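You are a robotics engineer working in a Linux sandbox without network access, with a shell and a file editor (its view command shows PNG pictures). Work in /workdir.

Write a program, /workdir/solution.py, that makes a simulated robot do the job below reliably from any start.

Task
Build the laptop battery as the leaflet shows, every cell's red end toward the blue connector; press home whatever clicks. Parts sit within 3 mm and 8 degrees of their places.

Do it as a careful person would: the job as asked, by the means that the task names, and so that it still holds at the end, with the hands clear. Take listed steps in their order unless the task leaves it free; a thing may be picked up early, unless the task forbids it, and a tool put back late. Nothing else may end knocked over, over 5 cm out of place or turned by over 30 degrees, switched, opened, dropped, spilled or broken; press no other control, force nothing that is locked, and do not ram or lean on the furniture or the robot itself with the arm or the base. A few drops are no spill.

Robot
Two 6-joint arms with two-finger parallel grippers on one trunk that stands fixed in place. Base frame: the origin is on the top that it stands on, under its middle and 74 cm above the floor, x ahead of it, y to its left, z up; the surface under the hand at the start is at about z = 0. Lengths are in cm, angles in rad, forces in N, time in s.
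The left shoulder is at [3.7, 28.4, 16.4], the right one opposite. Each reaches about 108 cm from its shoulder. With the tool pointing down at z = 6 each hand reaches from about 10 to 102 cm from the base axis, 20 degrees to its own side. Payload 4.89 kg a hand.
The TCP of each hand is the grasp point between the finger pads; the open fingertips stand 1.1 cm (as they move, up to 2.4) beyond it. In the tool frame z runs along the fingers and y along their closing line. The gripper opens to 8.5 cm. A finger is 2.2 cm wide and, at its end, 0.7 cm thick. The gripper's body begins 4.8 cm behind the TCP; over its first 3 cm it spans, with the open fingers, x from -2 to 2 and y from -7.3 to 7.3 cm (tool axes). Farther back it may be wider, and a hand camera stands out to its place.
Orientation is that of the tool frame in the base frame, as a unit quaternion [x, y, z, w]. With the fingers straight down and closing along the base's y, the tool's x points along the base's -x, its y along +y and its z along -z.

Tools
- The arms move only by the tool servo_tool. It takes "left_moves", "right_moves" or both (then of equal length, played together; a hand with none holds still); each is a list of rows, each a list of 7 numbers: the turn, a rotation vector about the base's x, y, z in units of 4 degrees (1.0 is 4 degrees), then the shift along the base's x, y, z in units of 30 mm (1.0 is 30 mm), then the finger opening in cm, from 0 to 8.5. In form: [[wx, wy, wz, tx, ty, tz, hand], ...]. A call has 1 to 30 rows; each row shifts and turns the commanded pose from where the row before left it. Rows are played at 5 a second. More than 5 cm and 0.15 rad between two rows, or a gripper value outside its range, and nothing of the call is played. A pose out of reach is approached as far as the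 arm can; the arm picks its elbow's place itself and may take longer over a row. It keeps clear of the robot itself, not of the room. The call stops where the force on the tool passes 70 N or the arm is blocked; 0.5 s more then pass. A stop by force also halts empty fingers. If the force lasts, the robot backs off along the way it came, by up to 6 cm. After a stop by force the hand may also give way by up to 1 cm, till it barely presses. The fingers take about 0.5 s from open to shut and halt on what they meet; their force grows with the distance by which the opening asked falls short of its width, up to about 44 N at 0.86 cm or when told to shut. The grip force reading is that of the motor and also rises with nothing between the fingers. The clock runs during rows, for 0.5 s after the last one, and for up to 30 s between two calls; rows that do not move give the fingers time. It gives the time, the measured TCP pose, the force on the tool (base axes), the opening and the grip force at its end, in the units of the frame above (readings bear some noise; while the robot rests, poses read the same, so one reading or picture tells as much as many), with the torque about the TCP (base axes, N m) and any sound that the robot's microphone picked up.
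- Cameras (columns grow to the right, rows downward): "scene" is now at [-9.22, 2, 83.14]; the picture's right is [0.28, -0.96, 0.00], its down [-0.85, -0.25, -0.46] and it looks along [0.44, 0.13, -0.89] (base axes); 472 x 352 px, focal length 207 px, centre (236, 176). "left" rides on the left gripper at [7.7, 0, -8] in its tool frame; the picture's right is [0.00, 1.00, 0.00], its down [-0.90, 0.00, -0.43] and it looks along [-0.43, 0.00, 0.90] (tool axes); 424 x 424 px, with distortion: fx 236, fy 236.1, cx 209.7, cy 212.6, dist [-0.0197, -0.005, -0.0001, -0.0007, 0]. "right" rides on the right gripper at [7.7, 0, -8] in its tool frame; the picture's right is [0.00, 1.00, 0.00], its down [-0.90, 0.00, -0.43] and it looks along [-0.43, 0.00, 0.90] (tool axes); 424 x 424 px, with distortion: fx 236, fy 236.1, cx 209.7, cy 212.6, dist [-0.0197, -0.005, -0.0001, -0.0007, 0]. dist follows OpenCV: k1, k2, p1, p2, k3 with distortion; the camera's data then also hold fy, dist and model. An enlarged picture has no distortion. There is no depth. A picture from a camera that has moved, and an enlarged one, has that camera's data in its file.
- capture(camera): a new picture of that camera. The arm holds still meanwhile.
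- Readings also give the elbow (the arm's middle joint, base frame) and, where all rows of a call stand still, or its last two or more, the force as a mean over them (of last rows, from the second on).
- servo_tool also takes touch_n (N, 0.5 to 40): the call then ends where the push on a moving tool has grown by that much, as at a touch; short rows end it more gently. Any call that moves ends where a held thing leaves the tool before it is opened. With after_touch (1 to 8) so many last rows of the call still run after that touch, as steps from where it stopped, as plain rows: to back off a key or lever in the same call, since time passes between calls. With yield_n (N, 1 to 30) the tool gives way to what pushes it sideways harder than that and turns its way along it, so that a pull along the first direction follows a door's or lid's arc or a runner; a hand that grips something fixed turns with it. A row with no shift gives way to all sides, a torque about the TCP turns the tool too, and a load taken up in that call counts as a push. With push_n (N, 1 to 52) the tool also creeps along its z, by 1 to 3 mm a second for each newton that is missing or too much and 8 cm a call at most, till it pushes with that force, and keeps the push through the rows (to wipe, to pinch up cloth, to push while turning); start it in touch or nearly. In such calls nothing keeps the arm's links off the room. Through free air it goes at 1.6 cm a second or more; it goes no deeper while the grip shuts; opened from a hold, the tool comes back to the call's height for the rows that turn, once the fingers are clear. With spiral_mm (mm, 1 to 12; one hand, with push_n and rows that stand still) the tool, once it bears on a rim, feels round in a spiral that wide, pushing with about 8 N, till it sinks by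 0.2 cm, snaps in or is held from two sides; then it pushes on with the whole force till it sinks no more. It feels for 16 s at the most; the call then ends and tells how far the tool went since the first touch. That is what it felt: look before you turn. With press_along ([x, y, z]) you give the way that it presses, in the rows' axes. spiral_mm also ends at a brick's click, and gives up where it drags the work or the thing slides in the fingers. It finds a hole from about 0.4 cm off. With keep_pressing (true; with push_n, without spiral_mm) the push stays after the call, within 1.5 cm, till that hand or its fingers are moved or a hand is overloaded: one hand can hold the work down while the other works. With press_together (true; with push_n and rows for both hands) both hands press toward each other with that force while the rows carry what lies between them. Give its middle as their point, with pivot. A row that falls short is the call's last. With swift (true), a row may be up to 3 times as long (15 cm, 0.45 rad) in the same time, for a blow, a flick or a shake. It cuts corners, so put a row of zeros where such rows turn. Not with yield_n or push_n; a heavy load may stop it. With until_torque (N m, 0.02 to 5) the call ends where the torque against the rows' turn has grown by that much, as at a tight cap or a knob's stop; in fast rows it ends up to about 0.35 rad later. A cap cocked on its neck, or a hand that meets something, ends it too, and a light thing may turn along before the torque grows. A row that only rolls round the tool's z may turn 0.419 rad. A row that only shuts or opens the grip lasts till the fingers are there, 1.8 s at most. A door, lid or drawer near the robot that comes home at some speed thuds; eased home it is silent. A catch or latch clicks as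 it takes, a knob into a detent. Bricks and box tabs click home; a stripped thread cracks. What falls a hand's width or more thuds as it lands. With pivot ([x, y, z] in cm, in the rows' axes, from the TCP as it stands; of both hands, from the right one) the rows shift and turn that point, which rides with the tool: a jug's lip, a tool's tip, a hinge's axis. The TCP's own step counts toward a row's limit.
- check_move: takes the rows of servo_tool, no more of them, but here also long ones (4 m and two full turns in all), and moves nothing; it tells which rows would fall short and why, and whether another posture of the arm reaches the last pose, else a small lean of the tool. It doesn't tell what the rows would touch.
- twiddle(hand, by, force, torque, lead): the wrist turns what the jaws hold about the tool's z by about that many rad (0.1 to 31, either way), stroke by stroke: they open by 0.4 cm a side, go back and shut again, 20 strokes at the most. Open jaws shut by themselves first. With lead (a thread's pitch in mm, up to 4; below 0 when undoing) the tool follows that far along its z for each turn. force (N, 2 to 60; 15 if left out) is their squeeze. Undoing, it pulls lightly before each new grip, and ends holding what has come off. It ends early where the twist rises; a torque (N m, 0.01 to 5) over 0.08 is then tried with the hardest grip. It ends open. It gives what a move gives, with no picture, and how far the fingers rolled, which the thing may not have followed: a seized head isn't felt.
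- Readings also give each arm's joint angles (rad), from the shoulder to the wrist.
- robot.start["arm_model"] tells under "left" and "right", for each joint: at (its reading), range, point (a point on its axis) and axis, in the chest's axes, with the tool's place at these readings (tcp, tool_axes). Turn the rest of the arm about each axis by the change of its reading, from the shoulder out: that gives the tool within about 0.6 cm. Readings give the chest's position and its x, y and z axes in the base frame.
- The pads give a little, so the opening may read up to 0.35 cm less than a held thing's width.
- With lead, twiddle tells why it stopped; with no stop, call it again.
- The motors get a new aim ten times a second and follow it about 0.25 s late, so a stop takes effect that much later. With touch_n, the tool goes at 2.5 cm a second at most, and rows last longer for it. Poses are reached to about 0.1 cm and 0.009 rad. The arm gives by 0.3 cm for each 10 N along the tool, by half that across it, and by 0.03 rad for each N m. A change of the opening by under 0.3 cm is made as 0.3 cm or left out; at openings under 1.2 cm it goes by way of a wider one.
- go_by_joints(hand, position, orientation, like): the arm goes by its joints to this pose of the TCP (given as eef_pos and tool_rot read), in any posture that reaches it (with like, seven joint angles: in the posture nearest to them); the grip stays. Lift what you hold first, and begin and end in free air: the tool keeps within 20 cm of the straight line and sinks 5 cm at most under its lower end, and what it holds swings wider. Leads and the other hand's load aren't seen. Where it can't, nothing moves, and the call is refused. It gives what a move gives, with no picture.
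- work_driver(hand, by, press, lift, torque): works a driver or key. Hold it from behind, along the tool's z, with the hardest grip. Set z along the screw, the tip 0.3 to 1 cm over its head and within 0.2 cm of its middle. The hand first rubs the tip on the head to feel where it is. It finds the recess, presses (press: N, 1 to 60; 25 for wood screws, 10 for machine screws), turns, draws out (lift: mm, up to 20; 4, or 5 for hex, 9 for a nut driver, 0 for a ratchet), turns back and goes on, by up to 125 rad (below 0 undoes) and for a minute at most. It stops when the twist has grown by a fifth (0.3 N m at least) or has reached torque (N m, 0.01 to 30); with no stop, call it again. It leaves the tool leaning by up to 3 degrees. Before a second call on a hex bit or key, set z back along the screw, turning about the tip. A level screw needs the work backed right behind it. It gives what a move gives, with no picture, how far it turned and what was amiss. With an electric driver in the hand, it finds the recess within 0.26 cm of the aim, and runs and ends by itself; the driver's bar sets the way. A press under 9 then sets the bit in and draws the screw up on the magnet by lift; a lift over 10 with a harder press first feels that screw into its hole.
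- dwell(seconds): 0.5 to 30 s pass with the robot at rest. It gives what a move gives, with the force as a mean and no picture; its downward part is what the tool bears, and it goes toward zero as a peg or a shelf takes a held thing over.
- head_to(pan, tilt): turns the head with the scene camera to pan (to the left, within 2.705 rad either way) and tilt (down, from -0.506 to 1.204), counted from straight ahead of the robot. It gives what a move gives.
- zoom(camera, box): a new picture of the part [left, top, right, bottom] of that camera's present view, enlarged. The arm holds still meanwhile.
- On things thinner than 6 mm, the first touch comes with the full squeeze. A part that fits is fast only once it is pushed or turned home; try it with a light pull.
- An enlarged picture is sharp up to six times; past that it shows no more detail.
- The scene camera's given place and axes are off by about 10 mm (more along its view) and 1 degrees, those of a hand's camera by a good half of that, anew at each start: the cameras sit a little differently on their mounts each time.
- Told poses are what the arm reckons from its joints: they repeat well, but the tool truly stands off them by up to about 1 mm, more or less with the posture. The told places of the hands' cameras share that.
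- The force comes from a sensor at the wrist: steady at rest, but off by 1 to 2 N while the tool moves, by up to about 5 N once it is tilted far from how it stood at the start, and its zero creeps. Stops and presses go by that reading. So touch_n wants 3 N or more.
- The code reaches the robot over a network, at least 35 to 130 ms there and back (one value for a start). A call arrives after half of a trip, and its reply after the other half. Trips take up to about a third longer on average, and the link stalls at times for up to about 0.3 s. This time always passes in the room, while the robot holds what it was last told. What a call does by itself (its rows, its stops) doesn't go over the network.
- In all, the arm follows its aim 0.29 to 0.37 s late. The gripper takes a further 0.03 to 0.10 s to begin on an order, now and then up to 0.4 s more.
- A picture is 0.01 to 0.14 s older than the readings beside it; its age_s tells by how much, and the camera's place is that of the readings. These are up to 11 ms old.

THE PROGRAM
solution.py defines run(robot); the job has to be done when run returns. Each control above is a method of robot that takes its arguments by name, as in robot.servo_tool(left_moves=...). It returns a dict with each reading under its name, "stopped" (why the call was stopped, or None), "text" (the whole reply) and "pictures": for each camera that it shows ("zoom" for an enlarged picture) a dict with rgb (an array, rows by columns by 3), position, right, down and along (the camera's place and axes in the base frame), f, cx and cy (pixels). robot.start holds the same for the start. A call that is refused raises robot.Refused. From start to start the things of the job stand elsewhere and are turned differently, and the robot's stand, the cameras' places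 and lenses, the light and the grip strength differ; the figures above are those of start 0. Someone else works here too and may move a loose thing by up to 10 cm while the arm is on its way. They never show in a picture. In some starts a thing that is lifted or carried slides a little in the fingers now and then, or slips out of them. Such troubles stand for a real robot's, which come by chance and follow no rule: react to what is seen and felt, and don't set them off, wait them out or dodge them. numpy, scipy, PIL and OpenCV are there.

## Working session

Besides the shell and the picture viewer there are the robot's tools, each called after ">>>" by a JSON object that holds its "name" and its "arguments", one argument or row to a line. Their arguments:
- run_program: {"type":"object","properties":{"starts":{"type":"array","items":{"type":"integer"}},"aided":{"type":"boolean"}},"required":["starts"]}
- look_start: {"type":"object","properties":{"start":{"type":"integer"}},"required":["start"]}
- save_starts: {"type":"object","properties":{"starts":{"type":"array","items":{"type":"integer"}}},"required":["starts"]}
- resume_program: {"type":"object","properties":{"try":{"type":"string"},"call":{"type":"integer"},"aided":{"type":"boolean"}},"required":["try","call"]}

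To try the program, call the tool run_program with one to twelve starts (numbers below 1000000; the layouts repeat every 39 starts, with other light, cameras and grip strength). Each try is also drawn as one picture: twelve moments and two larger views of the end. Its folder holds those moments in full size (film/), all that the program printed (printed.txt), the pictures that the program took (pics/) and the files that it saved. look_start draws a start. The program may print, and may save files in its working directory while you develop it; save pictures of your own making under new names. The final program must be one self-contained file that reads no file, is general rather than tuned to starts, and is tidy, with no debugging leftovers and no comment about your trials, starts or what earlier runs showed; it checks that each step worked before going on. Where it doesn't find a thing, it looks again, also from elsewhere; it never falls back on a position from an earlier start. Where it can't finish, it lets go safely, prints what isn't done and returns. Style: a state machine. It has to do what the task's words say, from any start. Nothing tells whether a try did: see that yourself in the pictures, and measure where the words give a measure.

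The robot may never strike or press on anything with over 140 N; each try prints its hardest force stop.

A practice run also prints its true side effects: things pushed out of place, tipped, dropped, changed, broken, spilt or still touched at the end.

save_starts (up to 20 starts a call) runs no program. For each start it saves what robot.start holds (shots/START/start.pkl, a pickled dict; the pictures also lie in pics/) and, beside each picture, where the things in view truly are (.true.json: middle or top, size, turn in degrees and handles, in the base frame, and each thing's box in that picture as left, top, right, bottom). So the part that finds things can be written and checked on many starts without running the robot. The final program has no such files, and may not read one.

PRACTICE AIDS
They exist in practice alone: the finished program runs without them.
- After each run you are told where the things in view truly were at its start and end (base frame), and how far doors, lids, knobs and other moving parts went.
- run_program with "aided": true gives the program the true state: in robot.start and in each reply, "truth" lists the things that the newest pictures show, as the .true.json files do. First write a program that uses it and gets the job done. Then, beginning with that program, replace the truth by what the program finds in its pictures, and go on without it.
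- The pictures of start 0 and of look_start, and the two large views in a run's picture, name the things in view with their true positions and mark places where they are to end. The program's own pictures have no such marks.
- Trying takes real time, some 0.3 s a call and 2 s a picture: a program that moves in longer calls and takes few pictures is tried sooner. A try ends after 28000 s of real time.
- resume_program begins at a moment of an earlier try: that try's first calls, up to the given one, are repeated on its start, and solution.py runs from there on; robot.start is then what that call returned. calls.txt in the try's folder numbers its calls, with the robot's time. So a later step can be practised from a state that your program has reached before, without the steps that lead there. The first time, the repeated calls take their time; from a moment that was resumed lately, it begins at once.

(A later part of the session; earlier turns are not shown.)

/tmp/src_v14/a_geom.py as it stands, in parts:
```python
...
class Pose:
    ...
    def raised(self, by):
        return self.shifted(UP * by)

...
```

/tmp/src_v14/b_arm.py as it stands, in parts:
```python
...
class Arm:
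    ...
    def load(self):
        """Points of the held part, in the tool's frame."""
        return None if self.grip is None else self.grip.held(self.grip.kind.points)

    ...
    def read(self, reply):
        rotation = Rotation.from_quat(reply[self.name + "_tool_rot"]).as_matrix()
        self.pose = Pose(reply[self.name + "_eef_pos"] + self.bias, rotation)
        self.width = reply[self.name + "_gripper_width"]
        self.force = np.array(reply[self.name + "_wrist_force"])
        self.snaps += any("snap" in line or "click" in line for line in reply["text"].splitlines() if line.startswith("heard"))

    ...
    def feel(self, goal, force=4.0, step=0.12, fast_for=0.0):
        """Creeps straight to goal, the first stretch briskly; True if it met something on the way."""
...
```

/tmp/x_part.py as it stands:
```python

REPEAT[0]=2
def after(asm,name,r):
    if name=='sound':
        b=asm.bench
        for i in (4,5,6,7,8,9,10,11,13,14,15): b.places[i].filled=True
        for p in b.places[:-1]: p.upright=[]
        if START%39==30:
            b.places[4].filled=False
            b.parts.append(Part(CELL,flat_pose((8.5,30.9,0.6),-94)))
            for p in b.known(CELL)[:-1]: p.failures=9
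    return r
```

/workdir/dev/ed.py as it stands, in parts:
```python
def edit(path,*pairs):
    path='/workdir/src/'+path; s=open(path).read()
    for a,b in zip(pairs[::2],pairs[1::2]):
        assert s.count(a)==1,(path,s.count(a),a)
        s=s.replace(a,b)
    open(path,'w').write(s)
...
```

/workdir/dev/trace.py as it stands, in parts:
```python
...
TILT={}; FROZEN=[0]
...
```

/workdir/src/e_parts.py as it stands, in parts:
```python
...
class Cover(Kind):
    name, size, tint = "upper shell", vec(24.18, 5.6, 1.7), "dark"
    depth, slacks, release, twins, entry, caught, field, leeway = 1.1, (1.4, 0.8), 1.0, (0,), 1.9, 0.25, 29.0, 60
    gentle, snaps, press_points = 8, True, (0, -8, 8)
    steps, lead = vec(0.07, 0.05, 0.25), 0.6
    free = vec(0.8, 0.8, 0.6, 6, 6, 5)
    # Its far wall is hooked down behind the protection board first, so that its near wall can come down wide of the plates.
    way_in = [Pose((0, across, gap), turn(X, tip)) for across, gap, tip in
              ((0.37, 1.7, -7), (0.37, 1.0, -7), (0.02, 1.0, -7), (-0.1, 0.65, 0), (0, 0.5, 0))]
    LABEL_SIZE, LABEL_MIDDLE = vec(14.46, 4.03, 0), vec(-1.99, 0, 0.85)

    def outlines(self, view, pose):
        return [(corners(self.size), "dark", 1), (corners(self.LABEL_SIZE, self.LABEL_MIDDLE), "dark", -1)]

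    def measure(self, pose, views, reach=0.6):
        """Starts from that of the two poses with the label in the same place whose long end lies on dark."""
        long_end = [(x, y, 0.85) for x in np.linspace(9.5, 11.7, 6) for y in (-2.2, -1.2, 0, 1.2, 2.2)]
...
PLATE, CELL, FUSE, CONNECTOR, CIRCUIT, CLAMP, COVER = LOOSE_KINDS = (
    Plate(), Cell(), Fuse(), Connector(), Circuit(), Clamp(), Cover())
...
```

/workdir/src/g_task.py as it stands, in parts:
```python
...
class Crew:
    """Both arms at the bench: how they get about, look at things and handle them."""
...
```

>>> {"name": "run_program", "arguments": {
  "starts": [69,77,108,294],
  "aided": true
}}

```text
start 69: the program ran to its end; ended at 764 s after 589 calls; force stops 0; side effects: none; picture: runs/072_start69/film.png
truly, at the start (base frame, cm): green battery cell middle [42.5, 37.8, 1.9], turned 109.0 degrees; cell clamp middle [31.5, -12.5, 2.0], turned -82.0 degrees; cell clamp middle [31.5, -17.7, 2.0], turned -100.0 degrees; cell clamp middle [31.5, -22.9, 2.0], turned -86.0 degrees; connector block middle [43.5, -10.2, 1.6], turned 9.0 degrees; thermal fuse middle [46.4, -24.0, 0.4], turned 38.0 degrees; upper battery shell middle [39.5, 5.5, 1.8], turned -90.0 degrees; battery leaflet middle [57.5, 4.0, 13.3], turned -89.0 degrees; orange cloth middle [28.8, -53.1, 1.7], its own corners [[26.4, -49.2, 0.1], [21.1, -56.9, 0.3], [31.8, -61.6, 0.1], [39.6, -44.0, 0.1]], 29% lying open; lower battery shell middle [29.8, 5.5, 2.2], turned -90.0 degrees; grey job board middle [30.3, 5.5, 1.0], turned -90.0 degrees
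truly, at the end (base frame, cm): contact plate middle [29.5, -4.0, 2.1], turned -91.0 degrees; green battery cell middle [42.5, 37.8, 1.9], turned 109.0 degrees; cell clamp middle [31.5, -12.5, 2.0], turned -82.0 degrees; cell clamp middle [31.5, -17.7, 2.0], turned -100.0 degrees; cell clamp middle [31.5, -22.9, 2.0], turned -86.0 degrees; connector block middle [43.5, -10.2, 1.6], turned 9.0 degrees; thermal fuse middle [46.4, -24.0, 0.4], turned 38.0 degrees; upper battery shell middle [29.8, 5.5, 2.8], turned -90.0 degrees
real 875 s | 7 seen, off: [] | 4 notes: insert: the upper shell does not go in | The shell's rim doesn't show; the next place is left to be felt for. | insert: the upper shell does not go in | The battery is built.

start 77: the program ran to its end; ended at 639 s after 515 calls; force stops 0; side effects: none; picture: runs/072_start77/film.png
truly, at the start (base frame, cm): green battery cell middle [25.3, 39.2, 1.9], turned -1.0 degrees; green battery cell middle [20.0, 24.3, 1.9], turned 103.0 degrees; green battery cell middle [37.3, 34.5, 1.9], turned 77.0 degrees; green battery cell middle [28.2, 23.7, 1.9], turned -90.0 degrees; green battery cell middle [19.9, 32.4, 1.9], turned 53.0 degrees; green battery cell middle [33.6, 23.7, 1.9], turned -90.0 degrees; protection board middle [21.8, 5.5, 2.0], turned -90.0 degrees; upper battery shell middle [39.5, 5.5, 1.8], turned -90.0 degrees; battery leaflet middle [56.4, 7.0, 13.3], turned -90.0 degrees; lower battery shell middle [29.8, 5.5, 2.2], turned -90.0 degrees; grey job board middle [30.3, 5.5, 1.0], turned -90.0 degrees
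truly, at the end (base frame, cm): contact plate middle [29.7, -3.9, 2.1], turned -90.0 degrees; green battery cell middle [25.3, 39.2, 1.9], turned -1.0 degrees; green battery cell middle [20.0, 24.3, 1.9], turned 103.0 degrees; green battery cell middle [37.3, 34.5, 1.9], turned 77.0 degrees; green battery cell middle [28.2, 23.7, 1.9], turned -90.0 degrees; green battery cell middle [19.9, 32.4, 1.9], turned 53.0 degrees; green battery cell middle [33.6, 23.7, 1.9], turned -90.0 degrees; cell clamp middle [31.5, -12.5, 2.0], turned -82.0 degrees; cell clamp middle [31.5, -17.7, 2.0], turned -100.0 degrees; cell clamp middle [31.5, -22.9, 2.0], turned -86.0 degrees; connector block middle [37.9, -11.9, 1.6], turned 129.0 degrees; thermal fuse middle [37.1, -20.5, 1.4], turned -174.0 degrees; upper battery shell middle [29.9, 5.5, 2.8], turned -90.0 degrees
real 722 s | 6 seen, off: [] | 3 notes: insert: the upper shell does not go in | insert: the upper shell does not go in | The battery is built.

start 108: the program ran to its end; ended at 745 s after 557 calls; force stops 0; side effects: none; picture: runs/072_start108/film.png
truly, at the start (base frame, cm): green battery cell middle [22.8, 28.4, 1.9], turned 90.0 degrees; green battery cell middle [42.5, 37.8, 1.9], turned 109.0 degrees; green battery cell middle [28.2, 23.7, 1.9], turned -90.0 degrees; green battery cell middle [33.7, 30.6, 2.1], turned -28.0 degrees; green battery cell middle [33.6, 23.7, 1.9], turned -90.0 degrees; protection board middle [21.8, 5.5, 2.0], turned -90.0 degrees; cell clamp middle [31.5, -12.5, 2.0], turned -82.0 degrees; cell clamp middle [31.5, -17.7, 2.0], turned -100.0 degrees; cell clamp middle [31.5, -22.9, 2.0], turned -86.0 degrees; connector block middle [43.5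, -10.2, 1.6], turned 9.0 degrees; thermal fuse middle [46.4, -24.0, 0.4], turned 38.0 degrees; upper battery shell middle [39.5, 5.5, 1.8], turned -90.0 degrees; battery leaflet middle [57.5, 4.0, 13.3], turned -89.0 degrees; lower battery shell middle [29.8, 5.5, 2.2], turned -90.0 degrees; grey job board middle [30.3, 5.5, 1.0], turned -90.0 degrees
truly, at the end (base frame, cm): contact plate middle [29.5, -4.0, 2.1], turned -91.0 degrees; green battery cell middle [22.8, 28.4, 1.9], turned 90.0 degrees; green battery cell middle [42.5, 37.8, 1.9], turned 109.0 degrees; green battery cell middle [28.2, 23.7, 1.9], turned -90.0 degrees; green battery cell middle [33.7, 30.6, 2.1], turned -28.0 degrees; green battery cell middle [33.6, 23.7, 1.9], turned -90.0 degrees; cell clamp middle [31.5, -12.5, 2.0], turned -82.0 degrees; cell clamp middle [31.5, -17.7, 2.0], turned -100.0 degrees; cell clamp middle [31.5, -22.9, 2.0], turned -86.0 degrees; connector block middle [43.5, -10.2, 1.6], turned 9.0 degrees; thermal fuse middle [46.4, -24.0, 0.4], turned 38.0 degrees; upper battery shell middle [29.8, 5.4, 2.8], turned -90.0 degrees
real 844 s | 7 seen, off: [] | 4 notes: insert: the upper shell does not go in | insert: the upper shell does not go in | The shell's rim doesn't show; the next place is left to be felt for. | The battery is built.

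start 294: the program ran to its end; ended at 611 s after 505 calls; force stops 0; side effects: none; picture: runs/072_start294/film.png
truly, at the start (base frame, cm): green battery cell middle [20.6, 38.4, 1.9], turned 143.0 degrees; green battery cell middle [16.1, -2.4, 1.7], turned 24.0 degrees; green battery cell middle [17.4, 25.2, 1.9], turned 138.0 degrees; green battery cell middle [28.2, 23.7, 1.9], turned -90.0 degrees; green battery cell middle [41.0, 35.2, 1.9], turned -42.0 degrees; green battery cell middle [33.6, 23.7, 1.9], turned -90.0 degrees; protection board middle [21.8, 5.5, 2.0], turned -90.0 degrees; connector block middle [43.4, -10.1, 1.6], turned 20.0 degrees; thermal fuse middle [45.6, -15.8, 0.4], turned -9.0 degrees; upper battery shell middle [39.5, 5.5, 1.8], turned -90.0 degrees; battery leaflet middle [56.3, 5.5, 13.3], turned -90.0 degrees; lower battery shell middle [29.8, 5.5, 2.2], turned -90.0 degrees; grey job board middle [30.3, 5.5, 1.0], turned -90.0 degrees
truly, at the end (base frame, cm): contact plate middle [29.7, -3.9, 2.1], turned -90.0 degrees; green battery cell middle [20.6, 38.4, 1.9], turned 143.0 degrees; green battery cell middle [16.0, -2.3, 1.7], turned 24.0 degrees; green battery cell middle [17.4, 25.2, 1.9], turned 138.0 degrees; green battery cell middle [28.2, 23.7, 1.9], turned -90.0 degrees; green battery cell middle [41.0, 35.2, 1.9], turned -42.0 degrees; green battery cell middle [33.6, 23.7, 1.9], turned -90.0 degrees; cell clamp middle [31.5, -12.5, 2.0], turned -82.0 degrees; cell clamp middle [31.5, -17.7, 2.0], turned -100.0 degrees; cell clamp middle [31.5, -22.9, 2.0], turned -86.0 degrees; connector block middle [43.4, -10.1, 1.6], turned 20.0 degrees; thermal fuse middle [45.6, -15.8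, 0.4], turned -9.0 degrees; upper battery shell middle [29.9, 5.5, 2.8], turned -90.0 degrees
real 700 s | 6 seen, off: ['12:board[-0.  -0.1  0.1] y0 t7'] | 3 notes: insert: the upper shell does not go in | insert: the upper shell does not go in | The battery is built.
```

```bash
cd /workdir && cat > dev/cov.sh <<'E'
for r in "$@"; do echo "== $r"; awk '/upper shell \[/{f=1} f' $r/trace.txt | grep "feel (8\|feel (15\|TILT\|AGAIN\|FINAL [0-3] \|FINAL 12\|FINAL 16\|^[a-zT]" | sed -e 's/ left \[[^]]*\]//' -e 's/ upper shell call/ call/' | cut -c1-150; done
E
bash dev/cov.sh runs/072_*; grep -h "cell v\[" -A2 runs/072_start69/trace.txt runs/072_start108/trace.txt | grep "HOLD\|feel"
```

```text
== runs/072_start108
   feel (8,) free F [ 0.3 -0.4  0.2] w 5.59  in shell [0.02 0.37 1.76] turn [-0.   -0.19  0.14]
   feel (8,) free F [ 0.4 -1.2  0.2] w 5.59  in shell [-0.01  0.37  1.09] turn [-0.   -0.19  0.14]
   TILT B 0 -> 5 off -0.03 y -90.0 insert call 391 tool [0.04 0.19 4.46] F [ 0.2 -0.8  0.6] 
   feel (8,) free F [ 0.2 -0.8  0.6] w 5.59  in shell [0.04 0.   1.04] turn [-0.   -0.19  0.14]
   feel (8,) free F [ 0.1 -1.1  0.5] w 5.59  in shell [ 0.05 -0.14  0.74] turn [0.   0.   0.14]
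   TILT B 5 -> 1 off 0.07 y -90.0 insert call 393 tool [ 0.03 -0.04  4.08] F [ 0.5 -1.2  0.3] 
   feel (8,) free F [ 0.5 -1.2  0.3] w 5.59  in shell [ 0.03 -0.04  0.64] turn [0.   0.   0.14]
   feel (8,) touch F [-0.2 -1.2  1.3] w 5.59  in shell [-0.   -0.05  0.17] turn [ 0.16 -0.    0.14]
   AGAIN
   feel (15,) free F [-0.5 -1.1  0. ] w 5.59  in shell [ 0.01 -0.06  1.39] turn [-0.16  0.    0.  ]
insert: the upper shell does not go in
   feel (8,) free F [ 0.4 -1.2  0.6] w 5.59  in shell [0.04 0.34 1.82] turn [-0.57  0.22 -0.15]
   feel (8,) free F [ 0.1 -0.8  0.4] w 5.59  in shell [0.04 0.34 1.09] turn [-0.57  0.22 -0.15]
   feel (8,) free F [ 0.3 -0.3  0.2] w 5.59  in shell [0.08 0.01 1.04] turn [-0.57  0.22 -0.15]
   TILT B 1 -> 3 off -0.04 y -90.0 insert call 453 tool [-0.02 -0.1   4.39] F [ 0.3 -1.1  0.9] 
   feel (8,) free F [ 0.3 -1.1  0.9] w 5.59  in shell [ 0.06 -0.1   0.76] turn [-0.49 -0.   -0.27]
   TILT B 3 -> 0 off 0.06 y -90.0 insert call 454 tool [-0.01 -0.02  4.28] F [ 0.5 -1.3  0.6] 
   feel (8,) free F [ 0.5 -1.3  0.6] w 5.59  in shell [ 0.06 -0.02  0.65] turn [-0.49 -0.   -0.27]
   feel (8,) touch F [ 0.7 -0.9  2.1] w 5.59  in shell [-0.03  0.03  0.12] turn [-0.49  0.16 -0.27]
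   AGAIN
   feel (15,) free F [ 0.1 -0.6  0.5] w 5.59  in shell [ 0.04 -0.02  1.38] turn [-0.   -0.16  0.  ]
insert: the upper shell does not go in
The shell's rim doesn't show; the next place is left to be felt for.
   feel (8,) free F [-0.3 -1.4  1. ] w 5.59  in shell [0.01 0.34 1.65] turn [0.18 0.46 0.2 ]
   feel (8,) free F [-0.2 -1.2  1.1] w 5.59  in shell [0.05 0.34 0.96] turn [0.18 0.46 0.2 ]
   feel (8,) free F [ 0.  -0.8  1.1] w 5.59  in shell [0.05 0.02 0.93] turn [0.18 0.46 0.2 ]
   TILT B 0 -> 2 off -0.01 y -90.0 insert call 528 tool [ 0.09 -0.11  4.21] F [-0.1 -1.1  0.6] 
   feel (8,) free F [-0.1 -1.1  0.6] w 5.59  in shell [ 0.04 -0.11  0.62] turn [0.24 0.08 0.13]
   TILT B 2 -> 0 off -0.01 y -90.0 insert call 529 tool [0.09 0.02 4.08] F [-0.1 -0.7  0.4] 
   feel (8,) free F [-0.1 -0.7  0.4] w 5.59  in shell [0.05 0.01 0.49] turn [0.16 0.16 0.13]
   feel (8,) touch F [-0.5 -1.3  2.7] w 5.59  in shell [0.01 0.05 0.11] turn [0.24 0.08 0.13]
The battery is built.
   FINAL 0 contact plate [-0.03 -0.05  0.  ] 0.0 0
   FINAL 1 contact plate [-0.08 -0.05  0.  ] -2.0 0
   FINAL 2 contact plate [ 0.06 -0.05  0.  ] 0.0 0
   FINAL 3 contact plate [-0.   -0.05  0.  ] -1.0 0
   FINAL 12 protection board [-0.01  0.04  0.05] 0.0 0
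   FINAL 16 upper shell [-0.02  0.   -0.05] 0.0 0
== runs/072_start294
   feel (8,) free F [-0.3 -0.1  0.2] w 5.6  in shell [0.04 0.36 1.76] turn [ 0.06 -0.11 -0.21]
   feel (8,) free F [0.4 0.  0.3] w 5.6  in shell [0.04 0.38 1.06] turn [ 0.06 -0.11 -0.21]
   feel (8,) free F [ 0.5 -0.4  0.1] w 5.6  in shell [0.01 0.04 1.01] turn [ 0.06 -0.11 -0.21]
   feel (8,) free F [ 0.6 -0.2  0.1] w 5.6  in shell [ 0.03 -0.06  0.7 ] turn [ 0.08  0.08 -0.2 ]
   feel (8,) free F [ 0.3  0.  -0.1] w 5.6  in shell [-0.01  0.04  0.59] turn [ 0.    0.16 -0.2 ]
   feel (8,) touch F [-0.3  0.2  1.8] w 5.6  in shell [0.02 0.   0.15] turn [ 0.   0.  -0.2]
   AGAIN
   feel (15,) free F [ 0.  0. -1.] w 5.6  in shell [-0.02  0.07  1.38] turn [0. 0. 0.]
insert: the upper shell does not go in
   feel (8,) free F [ 0.   0.  -0.2] w 5.6  in shell [-0.02  0.42  1.69] turn [ 0.24  0.22 -0.04]
   feel (8,) free F [0.5 0.2 0. ] w 5.6  in shell [-0.03  0.46  1.02] turn [ 0.24  0.22 -0.04]
   feel (8,) free F [0.4 0.  0.1] w 5.6  in shell [-0.02  0.04  0.97] turn [ 0.24  0.22 -0.04]
   feel (8,) free F [ 0.5 -0.1 -0.2] w 5.6  in shell [ 0.04 -0.1   0.65] turn [ 0.32  0.16 -0.11]
   feel (8,) free F [0.1 0.1 0.2] w 5.6  in shell [0.   0.01 0.53] turn [ 0.32  0.16 -0.11]
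   feel (8,) touch F [-0.7  0.9  1.4] w 5.6  in shell [-0.05 -0.04  0.16] turn [0.4  0.08 0.13]
   AGAIN
   feel (15,) free F [ 0.2  0.1 -0.8] w 5.6  in shell [0.   0.07 1.33] turn [-0.08  0.08 -0.16]
insert: the upper shell does not go in
   feel (8,) free F [ 0.2 -0.2  0. ] w 5.6  in shell [-0.04  0.37  1.69] turn [ 0.18 -0.25  0.13]
   feel (8,) free F [0.5 0.3 0.2] w 5.6  in shell [-0.08  0.4   1.03] turn [ 0.18 -0.25  0.13]
   feel (8,) free F [ 0.4 -0.1 -0.4] w 5.6  in shell [-0.07  0.03  0.99] turn [ 0.18 -0.25  0.13]
   TILT B 0 -> 7 off -0.03 y -90.0 insert call 475 tool [ 0.05 -0.17  4.51] F [ 0.9  0.3 -0.2] 
   feel (8,) free F [ 0.9  0.3 -0.2] w 5.6  in shell [-0.   -0.13  0.68] turn [0.08 0.02 0.2 ]
   feel (8,) free F [ 0.3  0.2 -0.3] w 5.6  in shell [-0.03 -0.02  0.44] turn [ 0.16 -0.06  0.04]
   feel (8,) touch F [0.7 0.3 1.5] w 5.6  in shell [-0.04 -0.    0.04] turn [-0.08  0.02  0.04]
The battery is built.
   FINAL 0 contact plate [0.07 0.05 0.  ] 0.0 0
   FINAL 1 contact plate [ 0.01 -0.05  0.  ] 0.0 0
   FINAL 2 contact plate [0.06 0.05 0.  ] 0.0 0
   FINAL 3 contact plate [-0.    0.05  0.  ] 0.0 0
   FINAL 12 protection board [-0.01 -0.06  0.05] 0.0 7
   FINAL 16 upper shell [-0.02  0.   -0.05] 0.0 0
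== runs/072_start69
   feel (8,) free F [ 0.1 -0.1 -0.7] w 5.59  in shell [-0.01  0.33  1.77] turn [0.08 0.05 0.02]
   feel (8,) free F [ 0.2  0.2 -0.2] w 5.59  in shell [-0.01  0.34  1.07] turn [0.08 0.05 0.02]
   TILT B 0 -> 3 off -0.04 y -90.0 insert call 398 tool [0.03 0.25 4.55] F [ 0.4  0.3 -0.6] 
   feel (8,) free F [ 0.4  0.3 -0.6] w 5.59  in shell [0.01 0.04 1.04] turn [0.08 0.05 0.02]
   feel (8,) free F [-0.2 -0.1 -0.3] w 5.59  in shell [ 0.04 -0.12  0.68] turn [ 0.16 -0.    0.19]
   TILT B 3 -> 0 off 0.06 y -90.0 insert call 400 tool [0.05 0.02 4.08] F [ 0.1 -0.6 -0.7] 
   feel (8,) free F [ 0.1 -0.6 -0.7] w 5.59  in shell [0.03 0.02 0.56] turn [ 0.16 -0.    0.19]
   feel (8,) touch F [-0.1  0.   0.6] w 5.59  in shell [ 0.02 -0.01  0.09] turn [-0.32  0.16 -0.05]
   AGAIN
   feel (15,) free F [-0.2 -0.1 -1.3] w 5.59  in shell [ 0.01 -0.    1.36] turn [ 0.57 -0.41 -0.08]
insert: the upper shell does not go in
The shell's rim doesn't show; the next place is left to be felt for.
   feel (8,) free F [ 0.   0.  -0.5] w 5.59  in shell [-0.    0.25  1.69] turn [-0.02 -0.35 -0.41]
   feel (8,) free F [ 0.   0.4 -0.3] w 5.59  in shell [-0.02  0.28  1.05] turn [-0.02 -0.35 -0.41]
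   TILT B 0 -> 4 off -0.04 y -90.0 insert call 481 tool [0.1  0.14 4.48] F [ 0.2  0.  -0.3] 
   feel (8,) free F [ 0.2  0.  -0.3] w 5.59  in shell [ 0.01 -0.05  1.02] turn [-0.02 -0.35 -0.41]
   TILT B 4 -> 7 off -0.04 y -90.0 insert call 482 tool [ 0.1  -0.19  4.12] F [ 0.4 -0.1 -0.2] 
   feel (8,) free F [ 0.4 -0.1 -0.2] w 5.59  in shell [ 0.01 -0.19  0.64] turn [ 0.08 -0.08 -0.49]
   feel (8,) free F [ 0.1  0.1 -0.7] w 5.59  in shell [ 0.01 -0.08  0.55] turn [ 0.08 -0.08 -0.49]
   TILT 1 2 -> 0 off 0.17 y -90.0 insert call 484 tool [ 0.05 -0.08  3.69] F [ 0.3 -0.4  1.5] 
   feel (8,) touch F [ 0.3 -0.4  1.5] w 5.59  in shell [-0.05 -0.08  0.21] turn [ 0.32  0.   -0.49]
   AGAIN
   feel (15,) free F [ 0.2  0.  -0.9] w 5.59  in shell [-0.03 -0.09  1.41] turn [-0.24 -0.08 -0.  ]
insert: the upper shell does not go in
   TILT B 7 -> 5 off -0.00 y -90.0 prop_up call 521 tool [-1.82  2.36  4.49] F [-0.1 -0.1  1.2] 
   TILT B 5 -> 2 off -0.00 y -90.0 prop_up call 522 tool [-1.84  2.45  4.49] F [ 0.2 -0.9  2.8] 
   TILT B 2 -> 0 off 0.10 y -90.0 prop_up call 523 tool [-1.78  2.43  4.84] F [ 0.  -0.2 -0.6] 
   feel (8,) free F [-0.4 -0.3 -0.1] w 5.59  in shell [-0.01  0.34  1.72] turn [0.18 0.16 0.05]
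   feel (8,) free F [-0.3 -0.1 -0.1] w 5.59  in shell [0.03 0.32 0.94] turn [0.18 0.16 0.05]
   TILT B 0 -> 7 off -0.01 y -90.0 insert call 558 tool [0.08 0.29 5.11] F [ 0.  -0.1 -0.3] 
   feel (8,) free F [ 0.  -0.1 -0.3] w 5.59  in shell [0.05 0.03 0.98] turn [0.18 0.16 0.05]
   TILT B 7 -> 10 off -0.11 y -90.0 insert call 559 tool [ 0.08 -0.19  4.77] F [ 0.2 -0.8 -0.6] 
   feel (8,) free F [ 0.2 -0.8 -0.6] w 5.59  in shell [ 0.04 -0.17  0.63] turn [0.43 0.1  0.04]
   feel (8,) free F [-0.4 -0.4 -0.7] w 5.59  in shell [ 0.02 -0.06  0.49] turn [0.35 0.18 0.04]
   TILT 3 0 -> 5 off 0.15 y -91.0 insert call 561 tool [ 0.04 -0.09  4.24] F [ 0.1 -0.2  1.1] 
   TILT B 10 -> 0 off -0.11 y -90.0 insert call 561 tool [ 0.04 -0.09  4.24] F [ 0.1 -0.2  1.1] 
   feel (8,) touch F [ 0.1 -0.2  1.1] w 5.59  in shell [ 0.02 -0.06  0.1 ] turn [ 0.02  0.02 -0.04]
The battery is built.
   FINAL 0 contact plate [ 0.07 -0.05  0.  ] -1.0 0
   FINAL 1 contact plate [ 0.12 -0.05  0.  ] -1.0 0
   FINAL 2 contact plate [-0.04  0.05  0.  ] 0.0 0
   FINAL 3 contact plate [ 0.1  -0.05  0.  ] -1.0 5
   FINAL 12 protection board [-0.01 -0.06  0.05] 0.0 0
   FINAL 16 upper shell [-0.02  0.   -0.05] 0.0 0
== runs/072_start77
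   feel (8,) free F [-0.6  0.3  0. ] w 5.6  in shell [-0.02  0.38  1.73] turn [-0.17 -0.19  0.02]
   feel (8,) free F [-0.7  0.3  0. ] w 5.6  in shell [-0.01  0.35  1.03] turn [-0.17 -0.19  0.02]
   feel (8,) free F [-1.   0.7 -0.9] w 5.6  in shell [0.   0.04 1.01] turn [-0.17 -0.19  0.02]
   feel (8,) free F [-0.5 -0.1 -0.4] w 5.6  in shell [-0.   -0.08  0.7 ] turn [ 0.08 -0.24  0.01]
   feel (8,) free F [-0.9  0.  -0.5] w 5.6  in shell [-0.03  0.02  0.57] turn [ 0.08 -0.24  0.01]
   feel (8,) touch F [-1.  -0.1  1.4] w 5.6  in shell [-0.02  0.02  0.11] turn [ 0.08 -0.24  0.01]
   AGAIN
   feel (15,) free F [-0.3 -0.1 -0.9] w 5.6  in shell [-0.05 -0.01  1.33] turn [0. 0. 0.]
insert: the upper shell does not go in
   feel (8,) free F [-0.4  0.1 -1.1] w 5.6  in shell [-0.03  0.37  1.73] turn [0.23 0.05 0.01]
   feel (8,) free F [-0.4  0.5 -0.9] w 5.6  in shell [-0.04  0.4   1.01] turn [ 0.15 -0.03  0.02]
   feel (8,) free F [ 0.1 -0.3 -0.5] w 5.6  in shell [0.   0.09 1.  ] turn [ 0.15 -0.03  0.02]
   TILT B 0 -> 6 off -0.02 y -90.0 insert call 404 tool [-0.04 -0.08  4.22] F [ 0.4 -0.4 -0.7] 
   feel (8,) free F [ 0.4 -0.4 -0.7] w 5.6  in shell [-0.03 -0.08  0.69] turn [-0.   -0.16  0.03]
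   feel (8,) free F [-0.2 -0.2 -0.3] w 5.6  in shell [-0.03  0.02  0.58] turn [-0.   -0.16  0.03]
   feel (8,) touch F [-0.7  0.1  0.3] w 5.6  in shell [-0.05  0.01  0.15] turn [ 0.08 -0.24  0.19]
   AGAIN
   feel (15,) free F [-0.1  0.  -0.9] w 5.6  in shell [-0.04 -0.01  1.4 ] turn [-0.08  0.08 -0.16]
insert: the upper shell does not go in
   TILT B 6 -> 1 off 0.09 y -90.0 prop_up call 447 tool [-1.86  2.42  4.43] F [-0.6  0.3  2.7] 
   feel (8,) free F [-0.8  0.1 -1.6] w 5.6  in shell [-0.01  0.44  1.75] turn [ 0.22  0.05 -0.11]
   feel (8,) free F [-0.3 -0.2 -0.8] w 5.6  in shell [-0.03  0.44  0.98] turn [ 0.22  0.05 -0.11]
   TILT B 1 -> 5 off 0.01 y -90.0 insert call 484 tool [-0.01  0.21  4.48] F [-0.3  0.1 -1. ] 
   feel (8,) free F [-0.3  0.1 -1. ] w 5.6  in shell [0.01 0.01 0.96] turn [ 0.22  0.05 -0.11]
   feel (8,) free F [-0.3  0.  -0.6] w 5.6  in shell [-0.02 -0.05  0.68] turn [ 0.16 -0.   -0.1 ]
   feel (8,) free F [-0.1  0.3 -0.4] w 5.6  in shell [-0.01  0.04  0.51] turn [ 0.16 -0.   -0.1 ]
   feel (8,) touch F [ 0.1 -0.5  1.9] w 5.6  in shell [-0.06  0.07  0.12] turn [ 0.41 -0.08 -0.1 ]
The battery is built.
   FINAL 0 contact plate [-0.02  0.05  0.  ] 0.0 0
   FINAL 1 contact plate [0.01 0.05 0.  ] 0.0 0
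   FINAL 2 contact plate [-0.04 -0.05  0.  ] 0.0 0
   FINAL 3 contact plate [-0.    0.05  0.  ] 0.0 0
   FINAL 12 protection board [-0.01 -0.06  0.05] 0.0 6
   FINAL 16 upper shell [-0.02  0.   -0.05] 0.0 0
   HOLD cell truth-expected (tool axes) [0.1  0.01 0.14] tilt 156; taken [-0.02  0.02  0.01]
   feel (5,) free left [-0.06  0.07  0.03] F [-0.4 -0.3 -0.4] w 1.79  in shell [-0.07 -0.06  2.24] turn [0.22 0.01 0.02]
   HOLD cell truth-expected (tool axes) [0.04 0.04 0.16] tilt 156; taken [ 0.02 -0.01  0.02]
   feel (5,) free left [-0.03 -0.04 -0.08] F [-1.6 -0.3  0.1] w 1.8  in shell [ 0.04 -0.02  2.12] turn [-0.1  -0.14 -0.15]
```

```bash
cd /workdir && python3 - <<'E'
import glob,re,numpy as np,pickle
for grp in (['054','055','058','059'],['061'],['063','065','070']):
    A={}
    for g in grp:
        for f in glob.glob(f'runs/{g}*/trace.txt'):
            for m in re.finditer(r'FINAL (\d+) [a-z ]+\[(.*?)\]',open(f).read()):
                A.setdefault(int(m[1]),[]).append([float(x) for x in m[2].split()])
    print(grp,{k:np.mean(v,axis=0)[:2].round(3).tolist() for k,v in sorted(A.items()) if k in(0,1,2,3,12,16)})
# plates' true v over time
import collections
R=collections.defaultdict(list)
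for f in glob.glob('runs/06[35]*/log.pkl')+glob.glob('runs/070*/log.pkl'):
    D=pickle.load(open(f,'rb')); n=len(D['log'])
    for i,l in enumerate(D['log']):
        sh=[t for t in l['truth'] if 'lower battery' in t['name']]
        if not sh: continue
        for t in l['truth']:
            d=np.array(t['centre'])-sh[0]['centre']
            if 'plate' in t['name'] and abs(d[0]+0.25)<0.4 and abs(d[1])<12 and abs(d[2]+0.1)<0.15: R[min(9,10*i//n)].append(d[0])
for k in sorted(R): print(k,len(R[k]),np.mean(R[k]).round(3),np.std(R[k]).round(3))
E
```

```text
['054', '055', '058', '059'] {0: [-0.01, -0.034], 1: [-0.004, -0.025], 2: [0.014, -0.03], 3: [0.008, -0.0], 12: [0.005, -0.024], 16: [-0.01, 0.019]}
['061'] {0: [-0.027, -0.025], 1: [-0.001, 0.025], 2: [0.038, 0.0], 3: [0.046, -0.013], 12: [0.001, -0.014], 16: [-0.02, 0.04]}
['063', '065', '070'] {0: [-0.038, -0.011], 1: [0.002, -0.006], 2: [0.014, -0.006], 3: [0.014, 0.003], 12: [0.006, -0.01], 16: [-0.02, 0.013]}
1 75 -0.159 0.069
2 395 -0.203 0.044
3 704 -0.213 0.034
4 561 -0.216 0.038
5 502 -0.225 0.045
6 358 -0.228 0.045
7 745 -0.236 0.051
8 1137 -0.279 0.056
9 543 -0.273 0.052
```

```bash
cd /workdir && cat > /tmp/e2.py <<'E'
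exec(open('dev/ed.py').read())
edit('e_parts.py',
'''    # Its far wall is hooked down behind the protection board first, so that its near wall can come down wide of the plates.
''','''    # Its near wall goes down first, wide of the plates, and edges them over, so that its far wall clears the protection board.
''',
'''((0.37, 1.7, -7), (0.37, 1.0, -7), (0.02, 1.0, -7), (-0.1, 0.65, 0), (0, 0.5, 0))''',
'''((-0.42, 1.8, 9), (-0.42, 1.0, 9), (-0.07, 1.0, 9), (0.09, 0.6, 0), (0, 0.55, 0))''')
E
python3 /tmp/e2.py; cat > /tmp/x_cov.py <<'E'

REPEAT=[2]
_feel_in=Crew.feel_in
def feel_in(self,seat):
    r=_feel_in(self,seat)
    while r and self.part.kind is COVER and REPEAT[0] and not self.snapped:
        REPEAT[0]-=1; print('   AGAIN'); self.arm.feel(self.arm.aim.raised(1.5),15,step=0.2); r=_feel_in(self,seat)
    return r
Crew.feel_in=feel_in
E
sed -i 's/if START%39==30:/if False:/' /tmp/x_part.py; ./build.sh /tmp/x_cov.py /tmp/x_part.py
```

```text
unused globals []
attrs never used []
lines 2671 longest 145
```

>>> {"name": "run_program", "arguments": {
  "starts": [69,77,108,294,292,293,295,72],
  "aided": true
}}

```text
start 69: the program ran to its end; ended at 728 s after 549 calls; force stops 0; side effects: none; picture: runs/073_start69/film.png
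truly, at the start (base frame, cm): green battery cell middle [42.5, 37.8, 1.9], turned 109.0 degrees; cell clamp middle [31.5, -12.5, 2.0], turned -82.0 degrees; cell clamp middle [31.5, -17.7, 2.0], turned -100.0 degrees; cell clamp middle [31.5, -22.9, 2.0], turned -86.0 degrees; connector block middle [43.5, -10.2, 1.6], turned 9.0 degrees; thermal fuse middle [46.4, -24.0, 0.4], turned 38.0 degrees; upper battery shell middle [39.5, 5.5, 1.8], turned -90.0 degrees; battery leaflet middle [57.5, 4.0, 13.3], turned -89.0 degrees; orange cloth middle [28.8, -53.1, 1.7], its own corners [[26.4, -49.2, 0.1], [21.1, -56.9, 0.3], [31.8, -61.6, 0.1], [39.6, -44.0, 0.1]], 29% lying open; lower battery shell middle [29.8, 5.5, 2.2], turned -90.0 degrees; grey job board middle [30.3, 5.5, 1.0], turned -90.0 degrees
truly, at the end (base frame, cm): contact plate middle [29.7, -3.9, 2.1], turned -90.0 degrees; green battery cell middle [42.5, 37.8, 1.9], turned 109.0 degrees; cell clamp middle [31.5, -12.5, 2.0], turned -82.0 degrees; cell clamp middle [31.5, -17.7, 2.0], turned -100.0 degrees; cell clamp middle [31.5, -22.9, 2.0], turned -86.0 degrees; connector block middle [43.5, -10.2, 1.6], turned 9.0 degrees; thermal fuse middle [46.4, -24.0, 0.4], turned 38.0 degrees; upper battery shell middle [29.9, 5.5, 2.8], turned -90.0 degrees
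real 829 s | 6 seen, off: [] | 3 notes: insert: the part slipped out of the fingers | insert: the part slipped out of the fingers | The battery is built.

start 77: the program ran to its end; ended at 494 s after 395 calls; force stops 0; side effects: none; picture: runs/073_start77/film.png
truly, at the start (base frame, cm): green battery cell middle [25.3, 39.2, 1.9], turned -1.0 degrees; green battery cell middle [20.0, 24.3, 1.9], turned 103.0 degrees; green battery cell middle [37.3, 34.5, 1.9], turned 77.0 degrees; green battery cell middle [28.2, 23.7, 1.9], turned -90.0 degrees; green battery cell middle [19.9, 32.4, 1.9], turned 53.0 degrees; green battery cell middle [33.6, 23.7, 1.9], turned -90.0 degrees; protection board middle [21.8, 5.5, 2.0], turned -90.0 degrees; upper battery shell middle [39.5, 5.5, 1.8], turned -90.0 degrees; battery leaflet middle [56.4, 7.0, 13.3], turned -90.0 degrees; lower battery shell middle [29.8, 5.5, 2.2], turned -90.0 degrees; grey job board middle [30.3, 5.5, 1.0], turned -90.0 degrees
truly, at the end (base frame, cm): contact plate middle [29.5, -3.9, 2.1], turned -92.0 degrees; green battery cell middle [25.3, 39.2, 1.9], turned -1.0 degrees; green battery cell middle [20.0, 24.3, 1.9], turned 103.0 degrees; green battery cell middle [37.3, 34.5, 1.9], turned 77.0 degrees; green battery cell middle [28.2, 23.7, 1.9], turned -90.0 degrees; green battery cell middle [19.9, 32.4, 1.9], turned 53.0 degrees; green battery cell middle [33.6, 23.7, 1.9], turned -90.0 degrees; cell clamp middle [31.5, -12.5, 2.0], turned -82.0 degrees; cell clamp middle [31.5, -17.7, 2.0], turned -100.0 degrees; cell clamp middle [31.5, -22.9, 2.0], turned -86.0 degrees; connector block middle [37.9, -11.9, 1.6], turned 130.0 degrees; thermal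 fuse middle [37.1, -20.5, 1.4], turned -174.0 degrees; upper battery shell middle [29.8, 5.5, 2.8], turned -90.0 degrees
real 573 s | 6 seen, off: ['12:board[-0.  -0.1  0.1] y0 t7'] | 1 notes: The battery is built.

start 108: the program ran to its end; ended at 515 s after 394 calls; force stops 0; side effects: none; picture: runs/073_start108/film.png
truly, at the start (base frame, cm): green battery cell middle [22.8, 28.4, 1.9], turned 90.0 degrees; green battery cell middle [42.5, 37.8, 1.9], turned 109.0 degrees; green battery cell middle [28.2, 23.7, 1.9], turned -90.0 degrees; green battery cell middle [33.7, 30.6, 2.1], turned -28.0 degrees; green battery cell middle [33.6, 23.7, 1.9], turned -90.0 degrees; protection board middle [21.8, 5.5, 2.0], turned -90.0 degrees; cell clamp middle [31.5, -12.5, 2.0], turned -82.0 degrees; cell clamp middle [31.5, -17.7, 2.0], turned -100.0 degrees; cell clamp middle [31.5, -22.9, 2.0], turned -86.0 degrees; connector block middle [43.5, -10.2, 1.6], turned 9.0 degrees; thermal fuse middle [46.4, -24.0, 0.4], turned 38.0 degrees; upper battery shell middle [39.5, 5.5, 1.8], turned -90.0 degrees; battery leaflet middle [57.5, 4.0, 13.3], turned -89.0 degrees; lower battery shell middle [29.8, 5.5, 2.2], turned -90.0 degrees; grey job board middle [30.3, 5.5, 1.0], turned -90.0 degrees
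truly, at the end (base frame, cm): contact plate middle [29.7, -4.0, 2.1], turned -90.0 degrees; green battery cell middle [22.8, 28.4, 1.9], turned 90.0 degrees; green battery cell middle [42.5, 37.8, 1.9], turned 109.0 degrees; green battery cell middle [28.2, 23.7, 1.9], turned -90.0 degrees; green battery cell middle [33.7, 30.6, 2.1], turned -28.0 degrees; green battery cell middle [33.6, 23.7, 1.9], turned -90.0 degrees; cell clamp middle [31.5, -12.5, 2.0], turned -82.0 degrees; cell clamp middle [31.5, -17.7, 2.0], turned -100.0 degrees; cell clamp middle [31.5, -22.9, 2.0], turned -86.0 degrees; connector block middle [43.5, -10.2, 1.6], turned 9.0 degrees; thermal fuse middle [46.4, -24.0, 0.4], turned 38.0 degrees; upper battery shell middle [29.9, 5.5, 2.8], turned -90.0 degrees
real 593 s | 6 seen, off: ['3:plate[0.1 0.  0. ] y0 t10'] | 1 notes: The battery is built.

start 294: the program ran to its end; ended at 507 s after 404 calls; force stops 0; side effects: none; picture: runs/073_start294/film.png
truly, at the start (base frame, cm): green battery cell middle [20.6, 38.4, 1.9], turned 143.0 degrees; green battery cell middle [16.1, -2.4, 1.7], turned 24.0 degrees; green battery cell middle [17.4, 25.2, 1.9], turned 138.0 degrees; green battery cell middle [28.2, 23.7, 1.9], turned -90.0 degrees; green battery cell middle [41.0, 35.2, 1.9], turned -42.0 degrees; green battery cell middle [33.6, 23.7, 1.9], turned -90.0 degrees; protection board middle [21.8, 5.5, 2.0], turned -90.0 degrees; connector block middle [43.4, -10.1, 1.6], turned 20.0 degrees; thermal fuse middle [45.6, -15.8, 0.4], turned -9.0 degrees; upper battery shell middle [39.5, 5.5, 1.8], turned -90.0 degrees; battery leaflet middle [56.3, 5.5, 13.3], turned -90.0 degrees; lower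 battery shell middle [29.8, 5.5, 2.2], turned -90.0 degrees; grey job board middle [30.3, 5.5, 1.0], turned -90.0 degrees
truly, at the end (base frame, cm): contact plate middle [29.7, -3.8, 2.1], turned -91.0 degrees; green battery cell middle [20.6, 38.4, 1.9], turned 143.0 degrees; green battery cell middle [16.0, -2.3, 1.7], turned 24.0 degrees; green battery cell middle [17.4, 25.2, 1.9], turned 138.0 degrees; green battery cell middle [28.2, 23.7, 1.9], turned -90.0 degrees; green battery cell middle [41.0, 35.2, 1.9], turned -42.0 degrees; green battery cell middle [33.6, 23.7, 1.9], turned -90.0 degrees; cell clamp middle [31.5, -12.5, 2.0], turned -82.0 degrees; cell clamp middle [31.5, -17.7, 2.0], turned -100.0 degrees; cell clamp middle [31.5, -22.9, 2.0], turned -86.0 degrees; connector block middle [43.4, -10.1, 1.6], turned 20.0 degrees; thermal fuse middle [45.6, -15.8, 0.4], turned -9.0 degrees; upper battery shell middle [29.9, 5.6, 2.8], turned -90.0 degrees
real 586 s | 6 seen, off: [] | 1 notes: The battery is built.

start 292: the program ran to its end; ended at 500 s after 400 calls; force stops 0; side effects: none; picture: runs/073_start292/film.png
truly, at the start (base frame, cm): green battery cell middle [20.9, 30.8, 1.9], turned 92.0 degrees; green battery cell middle [26.4, 39.2, 1.9], turned -5.0 degrees; green battery cell middle [48.6, 28.4, 0.9], turned -138.0 degrees; green battery cell middle [28.2, 23.7, 1.9], turned -90.0 degrees; green battery cell middle [33.2, 37.7, 1.9], turned -77.0 degrees; green battery cell middle [37.6, 23.7, 1.9], turned 167.0 degrees; protection board middle [21.8, 5.5, 2.0], turned -90.0 degrees; thermal fuse middle [40.4, -24.3, 1.4], turned -3.0 degrees; upper battery shell middle [39.5, 5.5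, 1.8], turned -90.0 degrees; battery leaflet middle [56.1, -1.2, 13.3], turned -90.0 degrees; lower battery shell middle [29.8, 5.5, 2.2], turned -90.0 degrees; grey job board middle [30.3, 5.5, 1.0], turned -90.0 degrees
truly, at the end (base frame, cm): contact plate middle [29.7, -4.0, 2.1], turned -91.0 degrees; green battery cell middle [20.9, 30.8, 1.9], turned 92.0 degrees; green battery cell middle [26.4, 39.2, 1.9], turned -5.0 degrees; green battery cell middle [48.6, 28.4, 0.9], turned -138.0 degrees; green battery cell middle [28.2, 23.7, 1.9], turned -90.0 degrees; green battery cell middle [33.2, 37.7, 1.9], turned -78.0 degrees; green battery cell middle [37.6, 23.7, 1.9], turned 167.0 degrees; cell clamp middle [31.5, -12.5, 2.0], turned -82.0 degrees; cell clamp middle [31.5, -17.7, 2.0], turned -100.0 degrees; cell clamp middle [31.5, -22.9, 2.0], turned -86.0 degrees; connector block middle [35.6, -12.1, 1.6], turned 106.0 degrees; thermal fuse middle [40.4, -24.3, 1.4], turned -3.0 degrees; upper battery shell middle [29.9, 5.5, 2.8], turned -90.0 degrees
real 596 s | 6 seen, off: [] | 1 notes: The battery is built.

start 293: the program ran to its end; ended at 531 s after 398 calls; force stops 0; side effects: none; picture: runs/073_start293/film.png
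truly, at the start (base frame, cm): green battery cell middle [19.4, 29.3, 1.9], turned 169.0 degrees; green battery cell middle [17.2, -2.8, 1.9], turned -68.0 degrees; green battery cell middle [23.2, 36.6, 2.0], turned -119.0 degrees; green battery cell middle [40.0, 25.6, 1.9], turned -113.0 degrees; green battery cell middle [27.0, 20.2, 1.9], turned 177.0 degrees; green battery cell middle [33.6, 23.7, 1.9], turned -90.0 degrees; protection board middle [21.8, 5.5, 2.0], turned -90.0 degrees; cell clamp middle [31.5, -12.5, 2.0], turned -82.0 degrees; cell clamp middle [31.5, -17.7, 2.0], turned -100.0 degrees; cell clamp middle [31.5, -22.9, 2.0], turned -86.0 degrees; connector block middle [36.5, -11.7, 1.6], turned 146.0 degrees; thermal fuse middle [42.6, -32.8, 0.4], turned -28.0 degrees; upper battery shell middle [39.5, 5.5, 1.8], turned -90.0 degrees; battery leaflet middle [56.8, 7.0, 13.3], turned -87.0 degrees; lower battery shell middle [29.8, 5.5, 2.2], turned -90.0 degrees; grey job board middle [30.3, 5.5, 1.0], turned -90.0 degrees
truly, at the end (base frame, cm): contact plate middle [29.7, -3.9, 2.1], turned -91.0 degrees; green battery cell middle [19.4, 29.3, 1.9], turned 169.0 degrees; green battery cell middle [17.2, -2.8, 1.9], turned -68.0 degrees; green battery cell middle [23.2, 36.7, 2.0], turned -118.0 degrees; green battery cell middle [40.0, 25.6, 1.9], turned -113.0 degrees; green battery cell middle [27.0, 20.2, 1.9], turned 177.0 degrees; green battery cell middle [33.6, 23.7, 1.9], turned -90.0 degrees; cell clamp middle [31.5, -12.5, 2.0], turned -82.0 degrees; cell clamp middle [31.5, -17.7, 2.0], turned -100.0 degrees; cell clamp middle [31.5, -22.9, 2.0], turned -86.0 degrees; connector block middle [36.5, -11.7, 1.6], turned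 147.0 degrees; thermal fuse middle [42.6, -32.8, 0.4], turned -28.0 degrees; upper battery shell middle [29.9, 5.5, 2.8], turned -90.0 degrees
real 625 s | 6 seen, off: ['0:plate[0.1 0.1 0. ] y0 t14', '1:plate[0.1 0.1 0. ] y0 t14'] | 1 notes: The battery is built.

start 295: the program ran to its end; ended at 500 s after 400 calls; force stops 0; side effects: none; picture: runs/073_start295/film.png
truly, at the start (base frame, cm): green battery cell middle [18.5, 37.3, 1.9], turned -122.0 degrees; green battery cell middle [8.9, -2.2, 0.9], turned -114.0 degrees; green battery cell middle [17.6, 29.4, 1.9], turned 83.0 degrees; green battery cell middle [31.8, 21.9, 1.9], turned 39.0 degrees; green battery cell middle [36.8, 35.4, 1.9], turned 140.0 degrees; green battery cell middle [40.5, 25.0, 1.9], turned -62.0 degrees; protection board middle [21.8, 5.5, 2.0], turned -90.0 degrees; thermal fuse middle [50.4, -20.0, 0.4], turned -82.0 degrees; upper battery shell middle [39.5, 5.5, 1.8], turned -90.0 degrees; battery leaflet middle [56.0, 4.6, 13.3], turned -89.0 degrees; lower battery shell middle [29.8, 5.5, 2.2], turned -90.0 degrees; grey job board middle [30.3, 5.5, 1.0], turned -90.0 degrees
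truly, at the end (base frame, cm): contact plate middle [29.7, -3.8, 2.1], turned -90.0 degrees; green battery cell middle [8.9, -2.2, 0.9], turned -114.0 degrees; green battery cell middle [31.8, 21.9, 1.9], turned 39.0 degrees; green battery cell middle [36.8, 35.4, 1.9], turned 140.0 degrees; green battery cell middle [40.5, 25.0, 1.9], turned -62.0 degrees; cell clamp middle [31.5, -12.5, 2.0], turned -82.0 degrees; cell clamp middle [31.5, -17.7, 2.0], turned -100.0 degrees; cell clamp middle [31.5, -22.9, 2.0], turned -86.0 degrees; connector block middle [33.1, -9.3, 1.6], turned 112.0 degrees; thermal fuse middle [50.4, -20.0, 0.4], turned -82.0 degrees; upper battery shell middle [29.9, 5.5, 2.8], turned -90.0 degrees
real 570 s | 6 seen, off: [] | 1 notes: The battery is built.

start 72: the program ran to its end; ended at 791 s after 599 calls; force stops 0; side effects: none; picture: runs/073_start72/film.png
truly, at the start (base frame, cm): green battery cell middle [21.3, 37.8, 1.9], turned -141.0 degrees; green battery cell middle [17.7, 24.7, 1.9], turned -118.0 degrees; green battery cell middle [33.8, 38.9, 1.9], turned 146.0 degrees; green battery cell middle [28.2, 23.7, 1.9], turned -90.0 degrees; green battery cell middle [39.7, 30.1, 1.9], turned -164.0 degrees; green battery cell middle [33.6, 23.7, 1.9], turned -90.0 degrees; protection board middle [21.8, 5.5, 2.0], turned -90.0 degrees; cell clamp middle [31.5, -12.5, 2.0], turned -82.0 degrees; cell clamp middle [31.5, -17.7, 2.0], turned -100.0 degrees; cell clamp middle [31.5, -22.9, 2.0], turned -86.0 degrees; connector block middle [42.1, -9.8, 1.6], turned 99.0 degrees; thermal fuse middle [39.3, -18.4, 1.4], turned -37.0 degrees; upper battery shell middle [39.3, 10.6, 1.8], turned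 89.0 degrees; battery leaflet middle [55.9, 7.0, 13.3], turned -91.0 degrees; lower battery shell middle [29.8, 5.5, 2.2], turned -90.0 degrees; grey job board middle [30.3, 5.5, 1.0], turned -90.0 degrees
truly, at the end (base frame, cm): contact plate middle [29.7, -3.8, 2.1], turned -90.0 degrees; green battery cell middle [21.3, 37.8, 1.9], turned -141.0 degrees; green battery cell middle [17.7, 24.7, 1.9], turned -118.0 degrees; green battery cell middle [33.8, 38.9, 1.9], turned 146.0 degrees; green battery cell middle [28.2, 23.7, 1.9], turned -90.0 degrees; green battery cell middle [39.7, 30.1, 1.9], turned -164.0 degrees; green battery cell middle [33.6, 23.7, 1.9], turned -90.0 degrees; cell clamp middle [31.5, -12.5, 2.0], turned -82.0 degrees; cell clamp middle [31.5, -17.7, 2.0], turned -100.0 degrees; cell clamp middle [31.5, -22.9, 2.0], turned -86.0 degrees; connector block middle [42.1, -9.8, 1.6], turned 107.0 degrees; thermal fuse middle [39.3, -18.4, 1.4], turned -37.0 degrees; upper battery shell middle [29.8, 5.6, 2.8], turned -90.0 degrees
real 940 s | 5 seen, off: ['1:plate[ 0.2 -0.1  0. ] y0 t14'] | 3 notes: pick: the upper shell seems to have moved | insert: the upper shell does not go in | The battery is built.
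```

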